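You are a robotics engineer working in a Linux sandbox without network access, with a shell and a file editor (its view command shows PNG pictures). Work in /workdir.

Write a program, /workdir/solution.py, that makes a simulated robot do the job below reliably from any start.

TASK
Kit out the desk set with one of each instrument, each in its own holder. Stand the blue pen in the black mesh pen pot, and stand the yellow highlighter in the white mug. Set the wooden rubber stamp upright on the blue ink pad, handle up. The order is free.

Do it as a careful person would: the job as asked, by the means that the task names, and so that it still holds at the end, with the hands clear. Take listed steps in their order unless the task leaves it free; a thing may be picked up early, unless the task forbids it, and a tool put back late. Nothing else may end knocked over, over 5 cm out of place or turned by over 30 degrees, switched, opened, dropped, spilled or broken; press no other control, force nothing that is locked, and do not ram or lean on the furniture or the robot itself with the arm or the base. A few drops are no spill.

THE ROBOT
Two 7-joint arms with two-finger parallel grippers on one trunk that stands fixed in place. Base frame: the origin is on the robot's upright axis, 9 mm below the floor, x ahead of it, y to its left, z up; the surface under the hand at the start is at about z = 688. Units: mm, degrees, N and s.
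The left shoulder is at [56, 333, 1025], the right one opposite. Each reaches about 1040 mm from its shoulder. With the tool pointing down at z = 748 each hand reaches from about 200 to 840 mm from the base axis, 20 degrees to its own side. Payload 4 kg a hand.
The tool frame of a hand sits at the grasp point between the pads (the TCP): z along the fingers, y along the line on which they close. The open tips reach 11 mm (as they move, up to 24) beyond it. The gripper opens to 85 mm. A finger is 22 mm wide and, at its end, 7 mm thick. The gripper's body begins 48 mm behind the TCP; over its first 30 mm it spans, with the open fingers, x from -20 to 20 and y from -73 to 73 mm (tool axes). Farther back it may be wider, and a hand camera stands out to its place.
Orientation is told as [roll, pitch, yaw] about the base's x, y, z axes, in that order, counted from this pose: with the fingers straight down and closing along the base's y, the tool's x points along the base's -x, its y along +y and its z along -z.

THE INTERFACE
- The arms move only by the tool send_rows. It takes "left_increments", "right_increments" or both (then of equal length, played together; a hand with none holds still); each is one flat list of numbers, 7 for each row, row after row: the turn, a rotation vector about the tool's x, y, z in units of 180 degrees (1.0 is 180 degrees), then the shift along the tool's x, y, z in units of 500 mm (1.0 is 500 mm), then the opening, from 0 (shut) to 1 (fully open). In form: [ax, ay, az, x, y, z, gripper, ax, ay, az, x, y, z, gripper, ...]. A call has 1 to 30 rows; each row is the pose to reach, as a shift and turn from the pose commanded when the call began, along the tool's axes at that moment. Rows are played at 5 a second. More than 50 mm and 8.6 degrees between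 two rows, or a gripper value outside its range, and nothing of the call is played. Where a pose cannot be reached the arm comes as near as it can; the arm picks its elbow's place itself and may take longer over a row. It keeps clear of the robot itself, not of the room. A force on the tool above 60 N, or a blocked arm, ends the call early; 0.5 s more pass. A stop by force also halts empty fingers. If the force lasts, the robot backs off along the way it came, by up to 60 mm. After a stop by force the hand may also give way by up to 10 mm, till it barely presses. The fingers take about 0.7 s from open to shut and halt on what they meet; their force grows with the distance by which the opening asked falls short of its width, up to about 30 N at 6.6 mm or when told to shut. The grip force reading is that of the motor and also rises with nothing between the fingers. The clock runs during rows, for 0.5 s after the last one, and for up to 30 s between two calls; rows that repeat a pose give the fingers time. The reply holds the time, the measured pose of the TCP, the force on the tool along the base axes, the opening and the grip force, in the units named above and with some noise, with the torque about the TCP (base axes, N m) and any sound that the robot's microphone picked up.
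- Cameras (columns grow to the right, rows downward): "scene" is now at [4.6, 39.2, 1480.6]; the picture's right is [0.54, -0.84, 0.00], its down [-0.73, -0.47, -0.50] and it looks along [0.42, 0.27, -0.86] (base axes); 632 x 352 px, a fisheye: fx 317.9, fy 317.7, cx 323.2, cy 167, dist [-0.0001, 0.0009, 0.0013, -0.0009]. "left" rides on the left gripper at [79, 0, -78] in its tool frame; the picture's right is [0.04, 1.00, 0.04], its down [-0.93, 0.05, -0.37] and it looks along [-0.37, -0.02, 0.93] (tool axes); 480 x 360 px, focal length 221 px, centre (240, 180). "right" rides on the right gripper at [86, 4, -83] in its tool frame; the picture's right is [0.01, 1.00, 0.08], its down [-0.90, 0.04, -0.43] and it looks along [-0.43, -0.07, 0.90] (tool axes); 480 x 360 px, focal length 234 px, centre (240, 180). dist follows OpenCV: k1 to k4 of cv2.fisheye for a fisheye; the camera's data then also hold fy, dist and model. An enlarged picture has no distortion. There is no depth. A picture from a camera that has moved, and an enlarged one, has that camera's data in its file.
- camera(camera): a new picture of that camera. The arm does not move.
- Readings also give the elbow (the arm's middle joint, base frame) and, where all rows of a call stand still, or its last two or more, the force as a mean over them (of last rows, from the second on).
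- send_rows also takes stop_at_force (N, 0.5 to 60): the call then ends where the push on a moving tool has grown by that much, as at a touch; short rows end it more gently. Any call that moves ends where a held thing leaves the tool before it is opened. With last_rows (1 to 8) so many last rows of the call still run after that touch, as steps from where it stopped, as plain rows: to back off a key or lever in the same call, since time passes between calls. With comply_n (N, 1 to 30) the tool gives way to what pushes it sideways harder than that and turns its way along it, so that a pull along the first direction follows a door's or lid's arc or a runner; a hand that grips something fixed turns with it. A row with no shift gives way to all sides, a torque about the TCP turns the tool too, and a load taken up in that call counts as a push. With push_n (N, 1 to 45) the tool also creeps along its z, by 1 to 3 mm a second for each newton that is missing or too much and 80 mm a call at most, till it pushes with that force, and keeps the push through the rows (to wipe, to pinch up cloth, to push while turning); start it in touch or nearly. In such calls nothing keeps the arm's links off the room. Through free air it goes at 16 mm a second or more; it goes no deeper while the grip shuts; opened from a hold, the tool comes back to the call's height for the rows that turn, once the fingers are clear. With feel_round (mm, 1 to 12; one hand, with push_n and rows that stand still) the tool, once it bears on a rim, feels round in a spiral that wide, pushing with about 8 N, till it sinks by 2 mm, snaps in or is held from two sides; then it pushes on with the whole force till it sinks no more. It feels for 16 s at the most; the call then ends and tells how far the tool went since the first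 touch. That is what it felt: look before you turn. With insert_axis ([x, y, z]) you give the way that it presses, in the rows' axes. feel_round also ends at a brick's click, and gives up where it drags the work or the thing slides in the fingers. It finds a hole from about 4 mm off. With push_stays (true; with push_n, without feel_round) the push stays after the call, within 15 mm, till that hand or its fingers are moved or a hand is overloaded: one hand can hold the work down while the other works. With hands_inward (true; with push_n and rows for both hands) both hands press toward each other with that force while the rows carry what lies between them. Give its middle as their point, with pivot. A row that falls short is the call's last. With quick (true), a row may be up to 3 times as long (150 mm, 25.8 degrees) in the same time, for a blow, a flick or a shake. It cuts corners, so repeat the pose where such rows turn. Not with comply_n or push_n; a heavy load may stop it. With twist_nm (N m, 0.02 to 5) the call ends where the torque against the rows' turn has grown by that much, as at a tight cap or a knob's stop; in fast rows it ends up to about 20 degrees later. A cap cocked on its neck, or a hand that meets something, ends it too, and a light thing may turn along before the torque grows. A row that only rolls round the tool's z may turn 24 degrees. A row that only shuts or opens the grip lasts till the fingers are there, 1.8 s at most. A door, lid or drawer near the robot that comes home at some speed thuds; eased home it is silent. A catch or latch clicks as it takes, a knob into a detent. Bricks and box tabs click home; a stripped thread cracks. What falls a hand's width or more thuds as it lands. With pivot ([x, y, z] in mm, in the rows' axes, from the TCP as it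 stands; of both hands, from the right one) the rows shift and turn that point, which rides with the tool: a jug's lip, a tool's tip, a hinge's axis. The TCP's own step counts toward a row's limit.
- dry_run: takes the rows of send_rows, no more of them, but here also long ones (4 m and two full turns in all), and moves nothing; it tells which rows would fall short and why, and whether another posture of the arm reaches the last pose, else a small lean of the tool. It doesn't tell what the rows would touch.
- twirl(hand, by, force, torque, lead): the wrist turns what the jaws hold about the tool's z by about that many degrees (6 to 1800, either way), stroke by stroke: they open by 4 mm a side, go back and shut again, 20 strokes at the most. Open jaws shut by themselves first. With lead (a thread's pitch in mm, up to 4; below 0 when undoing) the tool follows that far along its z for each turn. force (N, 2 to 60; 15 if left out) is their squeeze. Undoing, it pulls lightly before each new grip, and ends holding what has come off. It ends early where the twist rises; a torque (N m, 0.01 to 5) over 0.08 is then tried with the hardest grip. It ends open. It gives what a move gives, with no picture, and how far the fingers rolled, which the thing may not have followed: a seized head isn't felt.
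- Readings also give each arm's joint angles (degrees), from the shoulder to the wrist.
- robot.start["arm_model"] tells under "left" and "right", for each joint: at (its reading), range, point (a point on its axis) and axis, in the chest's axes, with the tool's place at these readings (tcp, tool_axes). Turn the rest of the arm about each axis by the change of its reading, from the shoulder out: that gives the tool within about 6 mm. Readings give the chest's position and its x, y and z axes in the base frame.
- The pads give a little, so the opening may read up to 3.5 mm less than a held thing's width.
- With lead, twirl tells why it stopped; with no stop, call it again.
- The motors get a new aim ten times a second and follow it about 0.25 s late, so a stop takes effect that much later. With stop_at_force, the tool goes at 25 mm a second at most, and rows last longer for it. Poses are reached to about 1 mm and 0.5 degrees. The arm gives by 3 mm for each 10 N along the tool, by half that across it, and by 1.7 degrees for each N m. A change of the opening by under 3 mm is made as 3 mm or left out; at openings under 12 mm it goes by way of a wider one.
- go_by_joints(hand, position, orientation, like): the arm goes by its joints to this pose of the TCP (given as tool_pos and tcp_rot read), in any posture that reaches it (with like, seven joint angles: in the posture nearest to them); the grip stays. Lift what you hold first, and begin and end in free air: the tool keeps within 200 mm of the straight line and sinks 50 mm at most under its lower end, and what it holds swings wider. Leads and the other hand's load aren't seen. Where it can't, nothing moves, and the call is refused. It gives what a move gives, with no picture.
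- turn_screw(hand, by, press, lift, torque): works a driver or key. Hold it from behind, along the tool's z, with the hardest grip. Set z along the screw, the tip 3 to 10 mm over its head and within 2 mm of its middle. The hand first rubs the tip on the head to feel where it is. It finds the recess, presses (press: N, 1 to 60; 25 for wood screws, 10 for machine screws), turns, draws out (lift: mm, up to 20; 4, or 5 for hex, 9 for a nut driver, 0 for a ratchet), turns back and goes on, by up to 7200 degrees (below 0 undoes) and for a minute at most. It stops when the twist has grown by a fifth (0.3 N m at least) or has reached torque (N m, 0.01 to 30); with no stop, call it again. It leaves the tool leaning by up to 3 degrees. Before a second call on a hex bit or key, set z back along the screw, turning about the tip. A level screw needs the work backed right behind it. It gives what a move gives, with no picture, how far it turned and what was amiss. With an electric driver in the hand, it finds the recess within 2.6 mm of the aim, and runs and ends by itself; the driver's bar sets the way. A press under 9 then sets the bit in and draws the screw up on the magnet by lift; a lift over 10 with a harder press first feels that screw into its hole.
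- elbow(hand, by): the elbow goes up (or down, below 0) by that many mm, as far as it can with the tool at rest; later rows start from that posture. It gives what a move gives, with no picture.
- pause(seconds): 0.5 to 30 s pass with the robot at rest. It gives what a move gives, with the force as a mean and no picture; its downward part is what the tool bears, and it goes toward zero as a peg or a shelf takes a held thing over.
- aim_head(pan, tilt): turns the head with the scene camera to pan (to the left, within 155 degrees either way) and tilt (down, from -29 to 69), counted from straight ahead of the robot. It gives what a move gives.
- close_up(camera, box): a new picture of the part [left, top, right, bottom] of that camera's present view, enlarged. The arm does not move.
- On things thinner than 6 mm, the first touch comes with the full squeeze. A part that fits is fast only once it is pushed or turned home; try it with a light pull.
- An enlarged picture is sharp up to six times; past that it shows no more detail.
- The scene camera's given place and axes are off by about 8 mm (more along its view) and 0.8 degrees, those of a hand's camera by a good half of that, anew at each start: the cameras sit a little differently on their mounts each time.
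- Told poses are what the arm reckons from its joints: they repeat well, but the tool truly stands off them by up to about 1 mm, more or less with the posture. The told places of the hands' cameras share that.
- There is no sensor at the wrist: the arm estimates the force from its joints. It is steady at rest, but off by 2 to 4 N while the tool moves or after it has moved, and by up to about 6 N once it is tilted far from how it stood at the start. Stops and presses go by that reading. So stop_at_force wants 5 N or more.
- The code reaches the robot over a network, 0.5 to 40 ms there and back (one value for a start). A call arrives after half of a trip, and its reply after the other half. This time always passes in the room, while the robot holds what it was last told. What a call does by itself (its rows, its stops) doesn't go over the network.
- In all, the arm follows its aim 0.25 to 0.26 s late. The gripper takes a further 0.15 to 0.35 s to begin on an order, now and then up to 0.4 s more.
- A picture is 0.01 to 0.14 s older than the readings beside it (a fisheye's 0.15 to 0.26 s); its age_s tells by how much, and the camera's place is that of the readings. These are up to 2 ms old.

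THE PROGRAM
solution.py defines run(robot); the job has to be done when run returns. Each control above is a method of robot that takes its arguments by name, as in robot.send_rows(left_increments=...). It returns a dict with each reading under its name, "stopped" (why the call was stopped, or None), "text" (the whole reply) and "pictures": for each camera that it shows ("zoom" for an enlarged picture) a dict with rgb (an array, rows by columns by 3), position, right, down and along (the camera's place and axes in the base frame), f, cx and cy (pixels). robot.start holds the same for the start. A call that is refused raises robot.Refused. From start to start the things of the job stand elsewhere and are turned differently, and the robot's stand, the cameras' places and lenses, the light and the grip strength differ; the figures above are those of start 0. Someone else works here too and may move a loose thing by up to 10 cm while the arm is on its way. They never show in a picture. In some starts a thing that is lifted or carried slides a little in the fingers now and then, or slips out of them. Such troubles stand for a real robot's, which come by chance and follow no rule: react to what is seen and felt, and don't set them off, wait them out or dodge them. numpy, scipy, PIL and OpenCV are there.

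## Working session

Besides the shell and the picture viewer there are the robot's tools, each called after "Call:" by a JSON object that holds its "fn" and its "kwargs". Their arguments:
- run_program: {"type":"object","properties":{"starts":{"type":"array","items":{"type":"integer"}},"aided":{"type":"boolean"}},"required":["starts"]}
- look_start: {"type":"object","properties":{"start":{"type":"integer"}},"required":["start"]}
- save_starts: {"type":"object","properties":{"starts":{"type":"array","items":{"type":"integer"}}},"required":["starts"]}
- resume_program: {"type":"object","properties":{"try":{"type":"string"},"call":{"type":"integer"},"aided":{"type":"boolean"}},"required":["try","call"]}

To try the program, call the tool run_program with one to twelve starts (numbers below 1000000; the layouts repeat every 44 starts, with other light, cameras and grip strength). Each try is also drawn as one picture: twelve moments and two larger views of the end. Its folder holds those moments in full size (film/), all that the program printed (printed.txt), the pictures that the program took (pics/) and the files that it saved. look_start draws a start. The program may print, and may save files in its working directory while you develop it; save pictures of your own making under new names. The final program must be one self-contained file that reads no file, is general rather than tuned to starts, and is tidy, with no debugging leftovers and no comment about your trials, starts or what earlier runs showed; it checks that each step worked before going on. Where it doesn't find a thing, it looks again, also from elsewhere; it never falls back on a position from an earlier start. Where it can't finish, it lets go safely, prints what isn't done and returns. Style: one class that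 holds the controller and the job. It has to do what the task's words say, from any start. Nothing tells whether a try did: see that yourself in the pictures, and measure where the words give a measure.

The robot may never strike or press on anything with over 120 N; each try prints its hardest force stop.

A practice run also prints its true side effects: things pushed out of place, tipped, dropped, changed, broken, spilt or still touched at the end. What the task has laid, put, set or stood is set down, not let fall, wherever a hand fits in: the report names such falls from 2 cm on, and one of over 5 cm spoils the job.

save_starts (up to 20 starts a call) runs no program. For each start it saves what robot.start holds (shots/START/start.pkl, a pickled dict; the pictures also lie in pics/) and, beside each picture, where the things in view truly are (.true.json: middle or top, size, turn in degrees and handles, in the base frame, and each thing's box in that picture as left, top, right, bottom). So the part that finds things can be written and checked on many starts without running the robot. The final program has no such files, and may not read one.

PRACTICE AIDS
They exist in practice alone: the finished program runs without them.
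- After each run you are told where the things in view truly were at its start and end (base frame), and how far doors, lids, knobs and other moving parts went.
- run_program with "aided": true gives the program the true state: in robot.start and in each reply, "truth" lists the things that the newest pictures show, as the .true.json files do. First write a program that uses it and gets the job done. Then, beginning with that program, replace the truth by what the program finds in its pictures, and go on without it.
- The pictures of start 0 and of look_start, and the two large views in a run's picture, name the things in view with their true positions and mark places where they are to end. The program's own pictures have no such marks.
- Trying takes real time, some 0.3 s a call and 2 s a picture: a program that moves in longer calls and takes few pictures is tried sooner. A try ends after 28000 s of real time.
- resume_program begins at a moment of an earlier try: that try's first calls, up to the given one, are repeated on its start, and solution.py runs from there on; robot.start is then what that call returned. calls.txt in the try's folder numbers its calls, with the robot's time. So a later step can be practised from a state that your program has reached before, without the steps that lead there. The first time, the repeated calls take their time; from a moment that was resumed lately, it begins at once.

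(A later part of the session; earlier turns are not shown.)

```bash
cd /workdir; cat src/c_map.py src/d_move.py
```

```text
    # ------------------------------------------------------------ finding things

    def from_front(self, points):
        return points @ turn(UP, self.top.yaw)[:, 0] - self.top.front

    def on_top(self, points, margin=0.0):
        """Whether points lie between the cabinet's front edge and the wall."""
        depth = self.from_front(points)
        return (depth > margin) & (depth < self.top.back - self.top.front - margin)

    def in_tray(self, points, margin=0.0):
        tray = self.things["tray"]
        half = tray.size * np.array([0.5, TRAY_WIDTH / 2])
        return (np.abs((points - tray.place) @ tray.axes)[..., :2] < half - margin).all(axis=-1)

    def find_top(self, views):
        """The cabinet top: a strip round the pad, paler than the floor and darker than the wall."""
        pad, step = self.things[PAD].place, 4
        height = pad[2] - PAD_TOP
        grid = level_grid([650, 0, height], 0, 600, 640, step)
        rise, count = 0.0, 0.0
        for view in views:
            grey, seen = level_picture(view, grid)
            rise = rise + seen * np.tanh(np.gradient(blur(grey, 1.5), axis=0) / 0.04)
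            count = count + seen
        rise = rise / np.maximum(count, 1)
        depths, best = np.arange(150, 1150, 2.0), (-np.inf,)
        for yaw in np.arange(-25, 25.1, 0.5):
            ahead, across = turn(UP, yaw)[:2, :2].T
            lines = depths[:, None, None] * ahead + np.arange(-560, 561, 8)[:, None] * across
            score = sample(rise, ((lines - grid[0, 0, :2]) / step)[..., ::-1]).mean(axis=1)
            front, back = depths[:, None], depths[None]
            valid = (np.abs(back - front - 450) < 90) & (front < pad[:2] @ ahead - 60)
            valid &= back > pad[:2] @ ahead + 60
            score = np.sqrt(np.maximum(score, 0))
            total = valid * (score[:, None] + score[None])
            near, far = np.unravel_index(total.argmax(), total.shape)
            best = max(best, (total.max(), yaw, depths[near], depths[far]))
        _, yaw, front, back = best
        self.top = Record(height=height, yaw=yaw, front=front, back=back)
        strip = [corners(span, (-2000, 2000), [0]) @ turn(UP, yaw).T
                 for span in ((front - 40, back), (back - 6, back + 900))]
        self.obstacles["cabinet"] = [prism(strip[0], height)]
        self.obstacles["wall"] = [prism(strip[1], 3000)]

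    @staticmethod
    def rim_evidence(name, views, x, y, foot, radius):
        rim = circle(1.0, count=60)
        points = [x, y, foot + CUP_SLENDERNESS * radius - RIM_LINE[name]] + rim * (radius - 1.2)
        return line_evidence(views, points, rim, 3.5, 1 if name == MUG else -1).mean()

    def find_cup(self, name, views, middle, reach, radii=np.arange(31, 49, 0.75)):
        """Finds the mug's pale rim or the pen pot's dark rim; returns how clearly it shows."""
        sign, step = (1 if name == MUG else -1), 1.5
        foot, guesses = self.top.height + TRAY_FLOOR, []
        for radius in radii:
            level = [*middle[:2], foot + CUP_SLENDERNESS * radius - RIM_LINE[name]]
            grid = level_grid(level, 0, reach + radius, reach + radius, step)
            ring = np.linalg.norm(level_grid([0, 0, 0], 0, radius + 4, radius + 4, step), axis=2)
            ring = np.exp(-0.5 * ((ring - radius + 1.2) / step) ** 2)
            lines, count = 0.0, 0.0
            for view in views:
                grey, seen = level_picture(view, grid)
                thin = np.tanh(sign * (blur(grey, 0.8) - blur(grey, 3)) / 0.1)
                shade = np.tanh(sign * (grey - np.median(view.grey[view.clear > 0.5])) / 0.3)
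                lines, count = lines + seen * (thin + 0.5 * shade), count + seen
            score = cv2.filter2D(lines / np.maximum(count, 1), -1, ring / ring.sum())
            likely = self.on_top(grid, radius) if name == MUG else self.in_tray(grid, radius - 10)
            for allowed in (likely, self.on_top(grid, 2 * radius)):
                cell = np.where(allowed, score, -9).argmax()
                guesses.append(np.r_[grid.reshape(-1, 3)[cell, :2], foot, radius])
        first = max(guesses, key=lambda guess: self.rim_evidence(name, views, *guess))

        def misfit(values):
            return (values[2] - foot) ** 2 / 3000 - self.rim_evidence(name, views, *values)

        fit = local_minimum(misfit, first, 1)
        x, y, seen_foot, radius = fit.x
        radius = float(np.clip(radius, min(radii), max(radii)))
        return Record(name=name, place=np.array([x, y, foot]), radius=radius, seen_foot=seen_foot,
                      rim=foot + CUP_SLENDERNESS * radius, match=-fit.fun)

    def find_handle(self, mug, views):
        """The direction in which the mug's handle, a pale arch, stands out."""
        arch = np.array([[1.2, 0, 2.02], [1.4, 0, 2.02], [1.6, 0, 1.95], [1.75, 0, 1.8]])
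        frames = turn(UP, np.arange(0, 360, 4))
        points = mug.place + (arch * mug.radius) @ frames.transpose(0, 2, 1)
        score = line_evidence(views, points, frames[:, None, :, 1], 11, 1).mean(axis=1)
        return frames[score.argmax(), :, 0]

    def note_cup(self, cup):
        self.things[cup.name] = cup
        self.obstacles[cup.name] = [prism(cup.place + circle(cup.radius), cup.rim, wall=5)]
        if cup.name == MUG:
            arch = cup.place + np.outer([1, 1.8], cup.handle) * cup.radius
            self.obstacles["handle"] = [prism(arch, cup.rim - 10, 8)]

    def note_pad(self, pad):
        """Maps the pad with its lid, which lies open towards the middle of the tray."""
        lid = np.sign(pad.axes[:, 1] @ (self.things["tray"].place - pad.place))
        tin = on_thing(pad, corners((-0.54, 0.54), (-0.36 * lid, 1.08 * lid), [0]))
        self.things[PAD], self.obstacles[PAD] = pad, [prism(tin, pad.place[2] + 2)]

    def find_tray(self, views):
        """Fits the tray's rim: two sides, the closed end by the pad, and an end that is cut low."""
        pad = self.things[PAD]
        side, back = np.linspace(-0.47, 0.47, 30), np.linspace(-0.45, 0.45, 24) * TRAY_WIDTH
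        stubs = np.outer([-1, 1], np.linspace(0.4, 0.48, 6)).ravel() * TRAY_WIDTH
        rim = np.vstack([corners(side, [-TRAY_WIDTH / 2, TRAY_WIDTH / 2], [TRAY_HEIGHT]),
                         corners([-0.5], back, [TRAY_HEIGHT]),
                         corners([0.5], stubs, [TRAY_HEIGHT])])
        normals = np.where(np.abs(rim[:, :1]) == 0.5, [1, 0, 0], [0, 1, 0]) * np.sign(rim)

        def evidence(x, y, yaw, length):
            axes = turn(UP, yaw)
            points = [x, y, self.top.height] + (rim * length - normals) @ axes.T
            return line_evidence(views, points, normals @ axes.T, 2.5, 1).mean()

        step, reach, guesses = 2.5, np.array([26, 44]), []
        for length, flip, skew in product(range(280, 421, 6), (0, 180), range(-8, 9, 2)):
            yaw = heading(pad.axes[:, 0]) + flip + skew
            middle = pad.place + 0.18 * length * turn(UP, yaw)[:, 0]
            middle[2] = self.top.height + TRAY_HEIGHT * length
            grid = level_grid(middle, yaw, 285, 275, step)
            lines = np.zeros((2, *grid.shape[:2]), np.float32)
            for view in views:
                grey, seen = level_picture(view, grid)
                for k, shape in enumerate(((9, 1), (1, 9))):
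                    streak = cv2.blur(grey, shape)
                    lines[k] += seen * np.tanh((streak - cv2.blur(streak, (5, 5))) / 0.05)
            corner, (rows, columns) = np.array(grid.shape[:2]) // 2 - reach, 2 * reach + 1
            cells = corner + np.round(rim[:, :2] * length / step).astype(int)
            score = sum(lines[int(normal[1] != 0), x:x + rows, y:y + columns]
                        for (x, y), normal in zip(cells, normals))
            place = grid[tuple(corner + np.unravel_index(score.argmax(), score.shape))]
            guesses.append((score.max(), *place[:2], yaw, length))
        fits = [local_minimum(lambda values: -evidence(*values), guess[1:], steps)
                for guess in sorted(guesses)[-8:] for steps in ([2, 2, 1, 4], [-3, -3, -1, -4])]
        best = min(fits, key=lambda fit: fit.fun)
        x, y, yaw, length = best.x
        self.things["tray"] = tray = Record(place=np.array([x, y, self.top.height]), size=length,
                                            axes=turn(UP, yaw), match=-best.fun)
        edge, high = TRAY_WIDTH / 2 - 0.004, self.top.height + TRAY_HEIGHT * length
        walls = [corners([-0.496], (-edge, edge), [0])]
        for sign in (-1, 1):
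            walls += [corners((-0.496, 0.496), [sign * edge], [0]),
                      corners([0.496], (sign * edge, sign * 0.7 * edge), [0])]
        self.obstacles["tray"] = [prism(on_thing(tray, wall), high, 1.5) for wall in walls]
        lip = on_thing(tray, corners([0.496], (-edge, edge), [0]))
        self.obstacles["tray"].append(prism(lip, self.top.height + 0.06 * length, 1.5))

    def find_clutter(self, scans):
        """Maps what else stands on the top: the blue file, the sponge, and anything tall."""
        views, height = sum(scans, []), self.top.height
        grid = level_grid([600, 0, height], 0, 450, 1150, 4)
        blue, count = 0.0, 0.0
        for view in views:
            pixels = project(view, grid)
            seen = sample(view.clear, pixels) > 0.99
            blue = blue + seen * sample(colour_mask(view, BLUE, 1.6), pixels)
            count = count + seen
        covered = ((count > 0) & (blue > 0.7 * count) & self.on_top(grid)).astype(np.uint8)
        covered = cv2.morphologyEx(covered, cv2.MORPH_OPEN, disc(3))
        self.obstacles[FILE] = [prism(grid[tuple(line.astype(int).T[::-1])], height + 355, 3)
                                for line in outlines(covered, 110)]
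        self.obstacles[SPONGE] = []
        for spot in triangulate(SPONGE, views, height + 10, height + 50, 6)[:1]:
            view, line = min(spot.sightings, key=lambda s: np.linalg.norm(s[0].place - spot.place))
            outline = onto_level(view, line, spot.place[2])
            self.obstacles[SPONGE] = [prism(outline, spot.place[2] + 6, 2)]
        self.obstacles[TALL] = self.tall_things(scans)

    def tall_things(self, scans):
        """Obstacles round whatever stereo vision shows to stand well above the top, unmapped."""
        height, points = self.top.height, np.zeros((0, 3))
        levels = height + np.r_[-700, -450, -300, -200, -130, -80, -40, np.arange(-12, 370, 6)]
        for scan in scans:
            for before, view, after in zip(scan, scan[1:], scan[2:]):
                found = stereo_points(view, (before, after), levels)
                behind = onto_level(view, project(view, found), height)
                points = np.vstack([points, found[self.from_front(behind) > 15]])
        points = points[self.on_top(points, 15) & (points[:, 2] > height + 125)]
        for block in self.obstacles[FILE]:
            points = points[prism_distance(block, points) > 25]
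        cells = tuple(np.clip(points[:, :2] / 4 + 300, 0, 599).astype(int).T)
        taken = np.zeros((600, 600), np.uint8)
        taken[cells] = 1
        group = cv2.connectedComponents(cv2.dilate(taken, disc(2)))[1][cells]
        clusters = [points[group == label] for label in np.flatnonzero(np.bincount(group) > 60)]
        return [prism(cluster, cluster[:, 2].max() + 20, 12) for cluster in clusters
                if cluster[:, 2].min() < height + 260]

    def without_lookalikes(self, name, view):
        """The view with the other things of about an instrument's colour blanked out."""
        parts = []
        for other in set(LOOKALIKES[name]) & set(self.obstacles):
            if other in CLUTTER:
                parts += [np.array([[*corner, z] for corner in block.outline
                                    for z in np.linspace(self.top.height, block.top, 5)])
                          for block in self.obstacles[other]]
            else:
                parts += [on_thing(self.things[other], part) for part in coloured_parts(other)]
        kept = distance_from(covered_by(view, parts)) > 0.012 * view.f
        return changed(view, clear=view.clear * kept, chroma=view.chroma * kept)

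    def unobstructed(self, thing, views):
        """The views in which nothing mapped hides much of a thing, its own holder apart."""
        points = thing_balls(thing)[:, :3]
        skip = (thing.name, HOLDER.get(thing.name), "cabinet", "trunk")

        def in_sight(view):
            lines = points[:, None] + unit(view.place - points)[:, None] * np.c_[12:400:3]
            return np.mean((self.clearance(lines, 0, skip) > 0) & shows(view, points))

        return [view for view in views if in_sight(view) > 0.6]

    def measure(self, name, spot):
        """The pose and size of a thing at a spot, whichever way it stands or lies."""
        views = sorted((view for view, _ in spot.sightings),
                       key=lambda view: unit(spot.place - view.place)[2])[:4]
        known = self.things.get(name)
        stretch = 0.0 if known else 0.1
        if name in ROD:
            start, end = ROD[name].coloured
            size = known.size if known else (spot.length - 3) / (end - start)
            axes = turn(UP, spot.yaw)
            rod = Record(name=name, place=spot.place - axes[:, 0] * size * (start + end) / 2,
                         axes=axes, size=size, cup=None)
            rod = fit_outline(rod, views, (9, 9, 9), (0, 20, 20), stretch, axes, spot.place, 14)
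            rod.axes = rod_axes(rod.axes[:, 0])
            thing = max(rod, turned_round(rod), key=lambda way: mark_evidence(way, views))
            resting = self.top.height + grip_width(thing) / 2
        else:
            size = known.size if known else 78.0
            ways = (np.eye(3), turn([1, 0, 0], 90), turn([0, 1, 0], 108))
            guesses = [Record(name=name, place=spot.place - 0.42 * size * axes[:, 2], axes=axes,
                              size=size, cup=None)
                       for way, span in zip(ways, (180, 360, 360))
                       for axes in turn(UP, np.arange(0, span, 15)) @ way]
            thing = max((fit_outline(guess, views, (9, 9, 9), (8, 8, 20), stretch)
                         for guess in likeliest(guesses, views, 25)[:3]), key=lambda fit: fit.match)
            resting = self.top.height
        if thing.axes[2, 2] < 0.993:
            return thing
        thing.axes = turn(UP, heading(thing.axes[:, 0]))
        if abs(thing.place[2] - resting) < 8:
            thing.place[2] = resting
        return fit_outline(thing, views, (5, 5, 0), (0, 0, 10), stretch)

    def find_loose(self, name, views):
        """The instrument as it lies about on the cabinet in these views, or None."""
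        def plausible(spot):
            slender = spot.length / spot.width
            inside = any(prism_distance(block, spot.place) < 0
                         for kind in CLUTTER for block in self.obstacles[kind])
            return (slender < 3 if name == STAMP else slender > 3.5) and not inside
< truncated lines 257-271 >
...9, 27, 34)), (1.15, 0), (1.15, -18)]
        for (offset, lean), yaw, end in product(stances, range(0, 360, 20), (1, -1)):
            upward = turn(UP, yaw) @ turn([0, 1, 0], lean)[:, 2]
            at_rim = floor + turn(UP, yaw) @ [offset * cup.radius, 0, depth]
            place = at_rim + upward * (rod.size / 2 - depth / upward[2])
            guesses.append(changed(rod, place=place, axes=rod_axes(end * upward)))
        fits = [fit_outline(guess, views, (5, 9, 9), (0, 10, 10), frame=guess.axes)
                for guess in likeliest(guesses, views, 1.3 * cup.radius)[:3]]
        for fit in sorted(fits, key=lambda fit: -fit.match):
            fit = min(fit, turned_round(fit), key=lambda way: abs(underside(way) - floor[2]))
            low, high = sorted(along_rod(fit, [-0.5, 0.5]) - floor, key=lambda end: end[2])
            if fit.match > 0.8 * GOOD_MATCH and low[2] < depth / 2 and high[2] > depth - 8:
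                halfway = low + (high - low) * (depth / 2 - low[2]) / (high - low)[2]
                seated = np.hypot(*halfway[:2]) < cup.radius - 4
                return changed(fit, axes=rod_axes(fit.axes[:, 0]), cup=cup, seated=seated)
        return None

    def find_on_pad(self, stamp, pad, views):
        """The stamp as it stands upright on the pad in these views, or None."""
        guesses = [changed(stamp, place=pad.place, axes=turn(UP, yaw) @ pad.axes)
                   for yaw in range(0, 180, 15)]
        fit = fit_outline(likeliest(guesses, views, 20)[0], views, (9, 9, 4), (5, 5, 15))
        rubber = on_thing(fit, corners((-0.37, 0.37), (-0.18, 0.18), [0]))
        within = np.abs((rubber - pad.place) @ pad.axes) < [0.5 * pad.size, 0.32 * pad.size, 10]
        return changed(fit, seated=True) if within.all() and fit.match > GOOD_MATCH else None

    def note(self, thing):
        self.things[thing.name] = thing
        self.obstacles[thing.name] = thing_prisms(thing)
        self.astray.discard(thing.name)

    def find_at_holder(self, name, holder, views):
        """The instrument as it stands at a holder in these views, or None."""
        place = self.things[holder].place
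        views = [view for view in views if shows(view, place + 70 * UP)[0]]
        views = sorted(views, key=lambda view: -pixels_per_mm(view, place))[:4]
        if name not in self.things or len(views) < 2:
            return None
        if name in ROD:
            self.follow_holder(holder, views)
        find = self.find_at_cup if name in ROD else self.find_on_pad
        views = [self.without_lookalikes(name, view) for view in views]
        return find(self.things[name], self.things[holder], views)

    def seen_at_holder(self, name, views):
        """Whether the views show the instrument at its own holder.

        If it is properly seated it counts as done, unless it fell there: then it is set down anew.
        """
        found = self.find_at_holder(name, HOLDER[name], views)
        if found:
            self.note(found)
            if found.seated and name not in self.fallen:
                self.done.add(name)
        return found is not None

    def follow_holder(self, name, views):
        """Finds a holder again, in case that it has been moved; returns whether it was seen."""
        holder = self.things[name]
        if name != PAD:
            for reach in (8, 120):
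                cup = self.find_cup(name, views, holder.place, reach, [holder.radius])
                if cup.match > max(0.4 * holder.match, CLEAR_RIM):
                    if np.linalg.norm(cup.place - holder.place) > 4:
                        self.note_cup(changed(holder, place=cup.place))
                    return True
            return False
        for reach in (0, 100):
            shifts = level_grid([0, 0, 0], 0, reach, reach, 20).reshape(-1, 3)
            guesses = [holder] + [changed(holder, place=holder.place + shift) for shift in shifts]
            guess = likeliest(guesses, views, reach + 10)[0]
            pad = fit_outline(guess, views, (9, 9, 0), (0, 0, 10))
            if pad.match > 0.8 * GOOD_MATCH:
                self.note_pad(pad)
                return True
        return False

    # ------------------------------------------------------------ moving

    def clearance(self, centres, radii, skip=()):
        """The least distance of each set of balls from the obstacles that are not in skip."""
        return np.min([(prism_distance(block, centres) - radii).min(axis=-1)
                       for name, blocks in self.obstacles.items() if name not in skip
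                       for block in blocks], axis=0)

    def arm_clearance(self, hand, joints, tool_balls):
        """The least distance of each posture from the mapped obstacles and from the other arm."""
        centres, radii = arm_balls(self.arms[hand], joints, tool_balls)
        others, sizes = self.body(OTHER[hand])
        apart = (cdist(centres.reshape(-1, 3), others) - sizes).min(axis=1)
        apart = (apart.reshape(len(centres), -1) - radii).min(axis=1)
        return np.minimum(self.clearance(centres, radii), apart - 15)

    def hand_clearance(self, hand, places, axes, opening, skip):
        """The hand's least distance from obstacles at each pose; only its tips may meet the top."""
        balls = hand_balls(self.arms[hand], opening)
        centres = places[:, None] + balls[:, :3] @ axes.transpose(0, 2, 1)
        height = (centres[..., 2] - balls[:, 3] - self.top.height)[:, balls[:, 2] < -15]
        room = self.clearance(centres, balls[:, 3], ("cabinet", *skip))
        return np.minimum(room, height.min(axis=1))

    def rate(self, hand, places, axes, near, opening=FULLY_OPEN, rise=0.0, skip=()):
        """Rates coming straight down by rise onto each pose, starting from the joints near.

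        Returns the costs, infinite where it can't be done, and the joints at the top of the way.
        """
        arm = self.arms[hand]
        room = np.min([self.hand_clearance(hand, places + lift * UP, axes, opening, skip)
                       for lift in {0, 0.2 * rise, 0.5 * rise, rise}], axis=0)
        costs, postures = np.full(len(places), np.inf), np.zeros((len(places), 7))
        index = np.flatnonzero(room > LEAST_ROOM)
        if not len(index):
            return costs, postures
        places, axes = places[index], axes[index]
        near = np.broadcast_to(near, postures.shape)[index]
        wrist = np.array([[0, 0, -190, 42], [0, 0, -250, 48]])
        for swivel, flip in product((0, 22, -22), (1, -1)):
            guess = elbow_up_guess(arm, places, axes, swivel, flip)
            low, reached = refine_joints(arm, guess, places, axes)
            low = wrap(low)
            high, risen = refine_joints(arm, low, places + rise * UP, axes)
            both = np.array([low, high])
            play = np.minimum(joint_room(arm, both) - 4, both[..., 3] - 15).min(axis=0)
            space = np.min([self.arm_clearance(hand, joints, wrist) - 12 for joints in both], 0)
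            bend = np.maximum((flip * both[..., 5]).min(axis=0), 1)
            cost = 100 / room[index] + 30 / play + 60 / space + 40 / bend
            cost += np.abs(high - near).sum(axis=1) / 100 + abs(swivel) / 20
            better = reached & risen & (play > 0) & (space > 0) & (cost < costs[index])
            costs[index[better]], postures[index[better]] = cost[better], high[better]
        return costs, postures

    def exposure(self, hand, path):
        """How badly a slip on a path would end: worse from high up, by the edge, over the tray."""
        tcp, tool, _, _ = forward(self.arms[hand], path)
        load = tcp + tool @ middle_of(self.held[hand])
        harm = (load[:, 2] - self.top.height + 3 * np.maximum(130 - self.from_front(load), 0)
                + 80 * self.in_tray(load, -20))
        steps = np.linalg.norm(np.gradient(np.hstack([load, 2 * path]), axis=0), axis=1)
        return harm @ steps / 300

    def rate_way(self, hand, ends, line, balls):
        """A way between two postures with the TCP's stops at the points of line, and its costs."""
        arm = self.arms[hand]
        stops, reached = refine_joints(arm, np.linspace(*ends, len(line)), line)
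        sound = reached & (joint_room(arm, stops) > 3) & (np.abs(stops[:, 5]) > 10)
        stops = np.vstack([ends[0], stops[sound], ends[1]])
        legs = np.abs(np.diff(stops, axis=0)).max(axis=1)
        path = np.vstack([np.linspace(stops[k], stops[k + 1], 2 + int(leg / 4))
                          for k, leg in enumerate(legs)])
        room = self.arm_clearance(hand, path, balls)
        wanted = np.min(room[[0, -1]] - 3 + np.abs(path[:, None] - ends).max(axis=2) / 2, axis=1)
        risk = 20000 * max((1 / np.maximum(room, 1) - 1 / np.clip(wanted, 1, 40)).max(), 0)
        if room.min() < min(8, room[0] - 2, room[-1] - 2):
            risk = np.inf
        effort = legs.sum() + 5 * np.maximum(legs - 50, 0).sum()
        if self.held[hand]:
            effort += self.exposure(hand, path)
        return Record(line=line, stops=stops[1:][legs > 0.3], risk=risk, cost=risk + effort)

    def route(self, hand, goal):
        """Postures that lead to the goal: straight if there is room, else higher and further in.

        With a load, a random search then shifts the stops to keep it low and over the cabinet.
        """
        arm, ends, held = self.arms[hand], np.array([self.joints(hand), goal]), self.held[hand]
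        balls = hand_balls(arm, self.gap(hand))
        balls = np.vstack([balls, thing_balls(held)]) if held else balls
        here, there = forward(arm, ends)[0]
        legs = max(np.ptp(ends, axis=0).max() / 45, np.linalg.norm(there - here) / 200)
        ways = []
        for pull, lift in sorted(product((0, 0.4, 0.9), (0, 50, 100, 160, 230, 310, 400)),
                                 key=lambda detour: 400 * detour[0] + detour[1]):
            line = np.linspace(here, there, int(max(legs, 3 * pull)) + 2)
            line[:, 2] = np.maximum(line[:, 2], line[:, 2].min() + lift)
            line[1:-1, :2] += pull * ([380, 150 * SIDE[hand]] - line[1:-1, :2])
            ways.append(self.rate_way(hand, ends, line, balls))
            if ways[-1].risk == 0:
                break
        best = cheapest(ways, "there is no clear way for the arm")
        for k in range(70 * len(best.line) if held else 0):
            line = best.line.copy()
            line[k % len(line)] += self.random.normal([0, 0, -25], 30)
            best = cheapest([best, self.rate_way(hand, ends, line, balls)])
        return best.stops

    def take_posture(self, hand, joints, halvings=2):
        """Moves an arm by its joints; a move that the robot refuses is tried in two halves."""
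        (tcp,), (tool,), _, _ = forward(self.arms[hand], joints)
        angles = Rotation.from_matrix(tool @ FINGERS_DOWN).as_euler("xyz", degrees=True)
        try:
            self.readings = self.robot.go_by_joints(
                hand=hand, position=tcp.tolist(), orientation=angles.tolist(), like=joints.tolist())
        except self.robot.Refused:
            if not halvings:
                raise
            for stop in ((self.joints(hand) + joints) / 2, joints):
                self.take_posture(hand, stop, halvings - 1)
        self.check_grip(hand)
        if self.readings["stopped"]:
            raise RuntimeError(self.readings["stopped"])

    def travel(self, hand, goal):
        for joints in self.route(hand, goal):
            self.take_posture(hand, joints)

    def go_to(self, hand, place, axes):
        """Travels to a pose, if it is in reach; returns whether it was."""
        costs, postures = self.rate(hand, np.array([place], float), axes[None], np.zeros(7))
        if np.isfinite(costs[0]):
            self.travel(hand, postures[0])
        return np.isfinite(costs[0])

    def glide(self, hand, place, axes=None, step=15.0, **options):
        """Moves the tool straight, by step mm a row; returns why it was stopped, if it was."""
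        tcp, tool = self.pose(hand)
        shift = tool.T @ (place - tcp)
        axes = tool if axes is None else axes
        twist = Rotation.from_matrix(tool.T @ axes).as_rotvec(degrees=True)
        count = min(int(max(np.linalg.norm(shift) / step, np.linalg.norm(twist) / 4)) + 1, 29)
        shares = np.minimum(np.arange(1, count + 2) / count, 1)
        rows = np.outer(shares, np.r_[twist / 180, shift / 500, 0])
        rows[:, 6] = self.opening[hand] / FULLY_OPEN
        options[f"{hand}_increments"] = rows.ravel().tolist()
        self.readings = self.robot.send_rows(**options)
        self.check_grip(hand)
        return self.readings["stopped"]

    def rise(self, hand, by):
        self.glide(hand, self.pose(hand)[0] + by * UP, step=10)

    def descend(self, hand, place, beyond):
        """Lowers the tool until it touches, or is beyond place; returns its height above place.

        A touch well above place counts only when it is felt twice.
        """
        earlier = np.inf
        for _ in range(8):
            far = self.pose(hand)[0][2] - place[2] > 25
            goal = place + (14 if far else -beyond) * UP
            touched = self.glide(hand, goal, step=4 if far else 1.3, stop_at_force=TOUCH_FORCE)
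            height = self.pose(hand)[0][2] - place[2]
            if height < 4 or (touched and height > earlier - 2):
                break
            if touched:
                earlier = height
                self.rise(hand, 4)
        return height

    def set_fingers(self, hand, opening):
        self.opening[hand] = float(opening)
        row = [0.0] * 6 + [self.opening[hand] / FULLY_OPEN]
        self.readings = self.robot.send_rows(**{f"{hand}_increments": row * 4})

    def check_grip(self, hand):
        held = self.held[hand]
        if held and self.gap(hand) < 0.35 * grip_width(held):
            self.things[held.name] = carried(held, *self.pose(hand))
            self.held[hand] = None
            self.fallen.add(held.name)
            raise RuntimeError(f"the {held.name} has slipped from the fingers")

    def withdraw(self, hand):
        """Takes a hand high up to its own side, from where its camera watches the holders."""
        side, middle = SIDE[hand], self.things[PAD].place + [-30, 80, 60]
        tools = [slanted(-side * yaw, slant)
                 for yaw, slant in product((0, 20, 40, 60), (25, 35, 45, 55))]
        ways = product(corners((300, 380, 460), [500 * side], [SURVEY_HEIGHT + 30]), tools)
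        places, axes = map(np.array, zip(*ways))
        costs, postures = self.rate(hand, places, axes, np.zeros(7))
        sights = unit(middle - places - axes @ self.arms[hand].camera)
        costs -= 30 * np.sum(sights * (axes @ CLEAR_SIGHT), axis=1)
        if np.isinf(costs.min()):
            raise RuntimeError("there is no place for the hand to rest")
        self.travel(hand, postures[costs.argmin()])
        if self.held[hand] is None and self.opening[hand] < FULLY_OPEN:
            self.set_fingers(hand, FULLY_OPEN)
```

```bash
cd /workdir; cp -r src dev/src_032; cat src/e_survey.py; sed -n 250,275p src/c_map.py
```

```text
    # ------------------------------------------------------------ looking round

    def vantages(self, point):
        """Takes the hands in turn to where they look down on a point, and yields them there."""
        axes = np.array([slanted(*way) for way in product(range(-120, 121, 20), (12, 27, 42))])
        directions, taken = axes @ CLEAR_SIGHT, []
        for hand in sorted(SIDE, key=lambda hand: -SIDE[hand] * point[1]):
            places = point - axes @ (self.arms[hand].camera + 380 * CLEAR_SIGHT)
            for _ in range(2):
                costs, postures = self.rate(hand, places, axes, self.joints(hand))
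                costs += 20 * directions[:, 2]
                for direction in taken:
                    costs[directions @ direction > 0.97] = np.inf
                if np.isinf(costs.min()):
                    break
                taken.append(directions[costs.argmin()])
                self.travel(hand, postures[costs.argmin()])
                yield hand
            self.withdraw(hand)

    def sweep(self, hand):
        """Takes a hand along its half of the cabinet; returns its plain and its enlarged views."""
        top, plain, enlarged = self.top, [], []
        ahead = turn(UP, top.yaw)[:, 0]
        for k, y in enumerate(SIDE[hand] * np.arange(150, 791, 80)):
            depth = ((top.front + top.back) / 2 - y * ahead[1]) / ahead[0]
            middle, x = np.array([depth, y, top.height]), np.clip(depth - 150, 330, 500)
            slant = 17 + np.degrees(np.arctan2(depth - x - 50, SURVEY_HEIGHT + 100 - top.height))
            if not self.go_to(hand, [x + 25 * (-1) ** k, y, SURVEY_HEIGHT], slanted(0, slant)):
                continue
            plain.append(self.snap(hand))
            for offset in (-85, 85):
                enlarged += self.zoom(hand, middle + [offset, -80 * SIDE[hand], 0], 175)
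        return plain, enlarged

    def first_sight_of_pad(self):
        """Raises the hands and looks, from several places if need be, until the ink pad is seen."""
        views = [self.snap(hand) for hand in SIDE]
        for hand in SIDE:
            x, y, _ = self.pose(hand)[0]
            self.glide(hand, np.array([min(x, 400), y, SURVEY_HEIGHT]), step=35)
        for y, slant in ((150, 25), (220, 42), (300, 12), (400, 28), (520, 28)):
            for hand in sorted(SIDE, key=lambda hand: SIDE[hand] * self.pose(hand)[0][1]):
                self.go_to(hand, [400, y * SIDE[hand], SURVEY_HEIGHT], slanted(0, slant))
            views += [self.snap(hand) for hand in SIDE]
            for spot in triangulate(PAD, views, 500, 1000, 12):
                return spot, views
        raise RuntimeError("the ink pad is nowhere to be seen")

    def survey(self):
        """Calibrates the cameras and maps the cabinet top with all that is on it."""
        fingers = []
        for hand in SIDE:
            tcp, tool = self.pose(hand)
            for view in self.zoom(hand, tcp + 5 * tool[:, 2], 52):
                fingers.append(self.finger_edges(hand, view))
        spot, wide_views = self.first_sight_of_pad()
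        pad_views, tray_views, tiles, scans = self.look(spot.place, 85), [], [], []

        def adjust():
            height = spot.place[2]
            spots = triangulate(PAD, pad_views, height - 60, height + 60, 12)
            self.calibrate(fingers, spots[0] if spots else spot)
            for view in wide_views + pad_views + tray_views + tiles:
                self.locate_view(view)
            self.find_top(wide_views)

        adjust()
        for hand in SIDE:
            plain, enlarged = self.sweep(hand)
            scans.append(plain)
            wide_views += plain
            tiles += enlarged
            self.withdraw(hand)
            pad_views += self.zoom(hand, self.things[PAD].place, 75)
        adjust()
        self.find_clutter(scans)
        for offset in ([-30, 70, 40], [-70, 150, 40], [-30, -70, 40]):
            middle = self.things[PAD].place + offset
            for hand in self.vantages(middle):
                pad_views += self.zoom(hand, self.things[PAD].place, 70)
                tray_views += self.zoom(hand, middle, 200)
            adjust()
            if self.find_holders(tray_views):
                break
        else:
            raise RuntimeError("the mug or the pen pot is nowhere to be seen")
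        for name in HOLDER:
            thing = self.find_loose(name, tiles + tray_views)
            if thing:
                self.note(thing)

    def find_holders(self, views):
        """Maps the tray with the pad and the cups; returns whether both cups were clearly seen."""
        pad = self.things[PAD]
        mug = self.find_cup(MUG, views, pad.place, 260)
        if mug.match > 2 * CLEAR_RIM:  # it tells the top's height better than the pad does
            self.top.height += 0.7 * (mug.seen_foot - mug.place[2])
            self.obstacles["cabinet"][0].top = self.top.height
            mug = self.find_cup(MUG, views, mug.place, 8)
        self.find_tray(views)
        tray = self.things["tray"]
        pot = self.find_cup(POT, views, tray.place, 0.5 * tray.size)
        self.note_pad(pad)
        self.note_cup(changed(mug, handle=self.find_handle(mug, views)))
        self.note_cup(pot)
        return min(mug.match / 2, pot.match) > CLEAR_RIM

    def searches(self, name, glance):
        """Yields sets of views: of where an instrument was last, of the tray, and of the whole top.

        With glance, the first set is taken from where the hands are.
        """
        points = [np.array([*thing.place[:2], self.top.height + 20])
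                  for thing in (self.things.get(name), self.things["tray"]) if thing]
        if glance:
            yield self.look(points[0], 200)
        for point in points:
            yield [view for hand in self.vantages(point) for view in self.zoom(hand, point, 180)]
        views = []
        for hand in SIDE:
            views += sum(self.sweep(hand), [])
            self.withdraw(hand)
        yield views

    def search(self, name, glance=False):
        """Looks for an instrument, wherever it may have got to."""
        self.obstacles.pop(name, None)
        for views in self.searches(name, glance):
            thing = self.find_loose(name, views)
            lying_rod = name in ROD and thing and abs(thing.axes[2, 0]) < 0.5
            if not lying_rod and self.seen_at_holder(name, views):
                return
            if not lying_rod and name in ROD:
                thing = self.find_at_holder(name, MUG if name == PEN else POT, views) or thing
            if thing:
                self.note(thing)
                return
        raise RuntimeError(f"the {name} is nowhere to be seen")
    def find_loose(self, name, views):
        """The instrument as it lies about on the cabinet in these views, or None."""
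        def plausible(spot):
            slender = spot.length / spot.width
            inside = any(prism_distance(block, spot.place) < 0
                         for kind in CLUTTER for block in self.obstacles[kind])
            return (slender < 3 if name == STAMP else slender > 3.5) and not inside

        height = self.top.height
        views = [changed(self.without_lookalikes(name, view), clear=view.clear) for view in views]
        spots = triangulate(name, views, height - 10, height + 150, 9 if name == STAMP else 6)
        spots = [spot for spot in spots if self.on_top(spot.place, -20) and plausible(spot)]
        fits = [self.measure(name, spot) for spot in spots[:3]]
        fits = [fit for fit in fits if fit.match > GOOD_MATCH]
        return max(fits, key=lambda fit: fit.match, default=None)

    def find_at_cup(self, rod, cup, views):
        """The rod as it stands in the cup, or leans on it from outside, in these views; or None."""
        views = [over_rim(view, cup) for view in views]
        floor = cup.place + CUP_FLOOR[cup.name] * UP
        depth, guesses = cup.rim - floor[2], []
        stances = [(0, 0), *product([0.78], (0, 11, 19, 27, 34)), (1.15, 0), (1.15, -18)]
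        for (offset, lean), yaw, end in product(stances, range(0, 360, 20), (1, -1)):
            upward = turn(UP, yaw) @ turn([0, 1, 0], lean)[:, 2]
            at_rim = floor + turn(UP, yaw) @ [offset * cup.radius, 0, depth]
            place = at_rim + upward * (rod.size / 2 - depth / upward[2])
```

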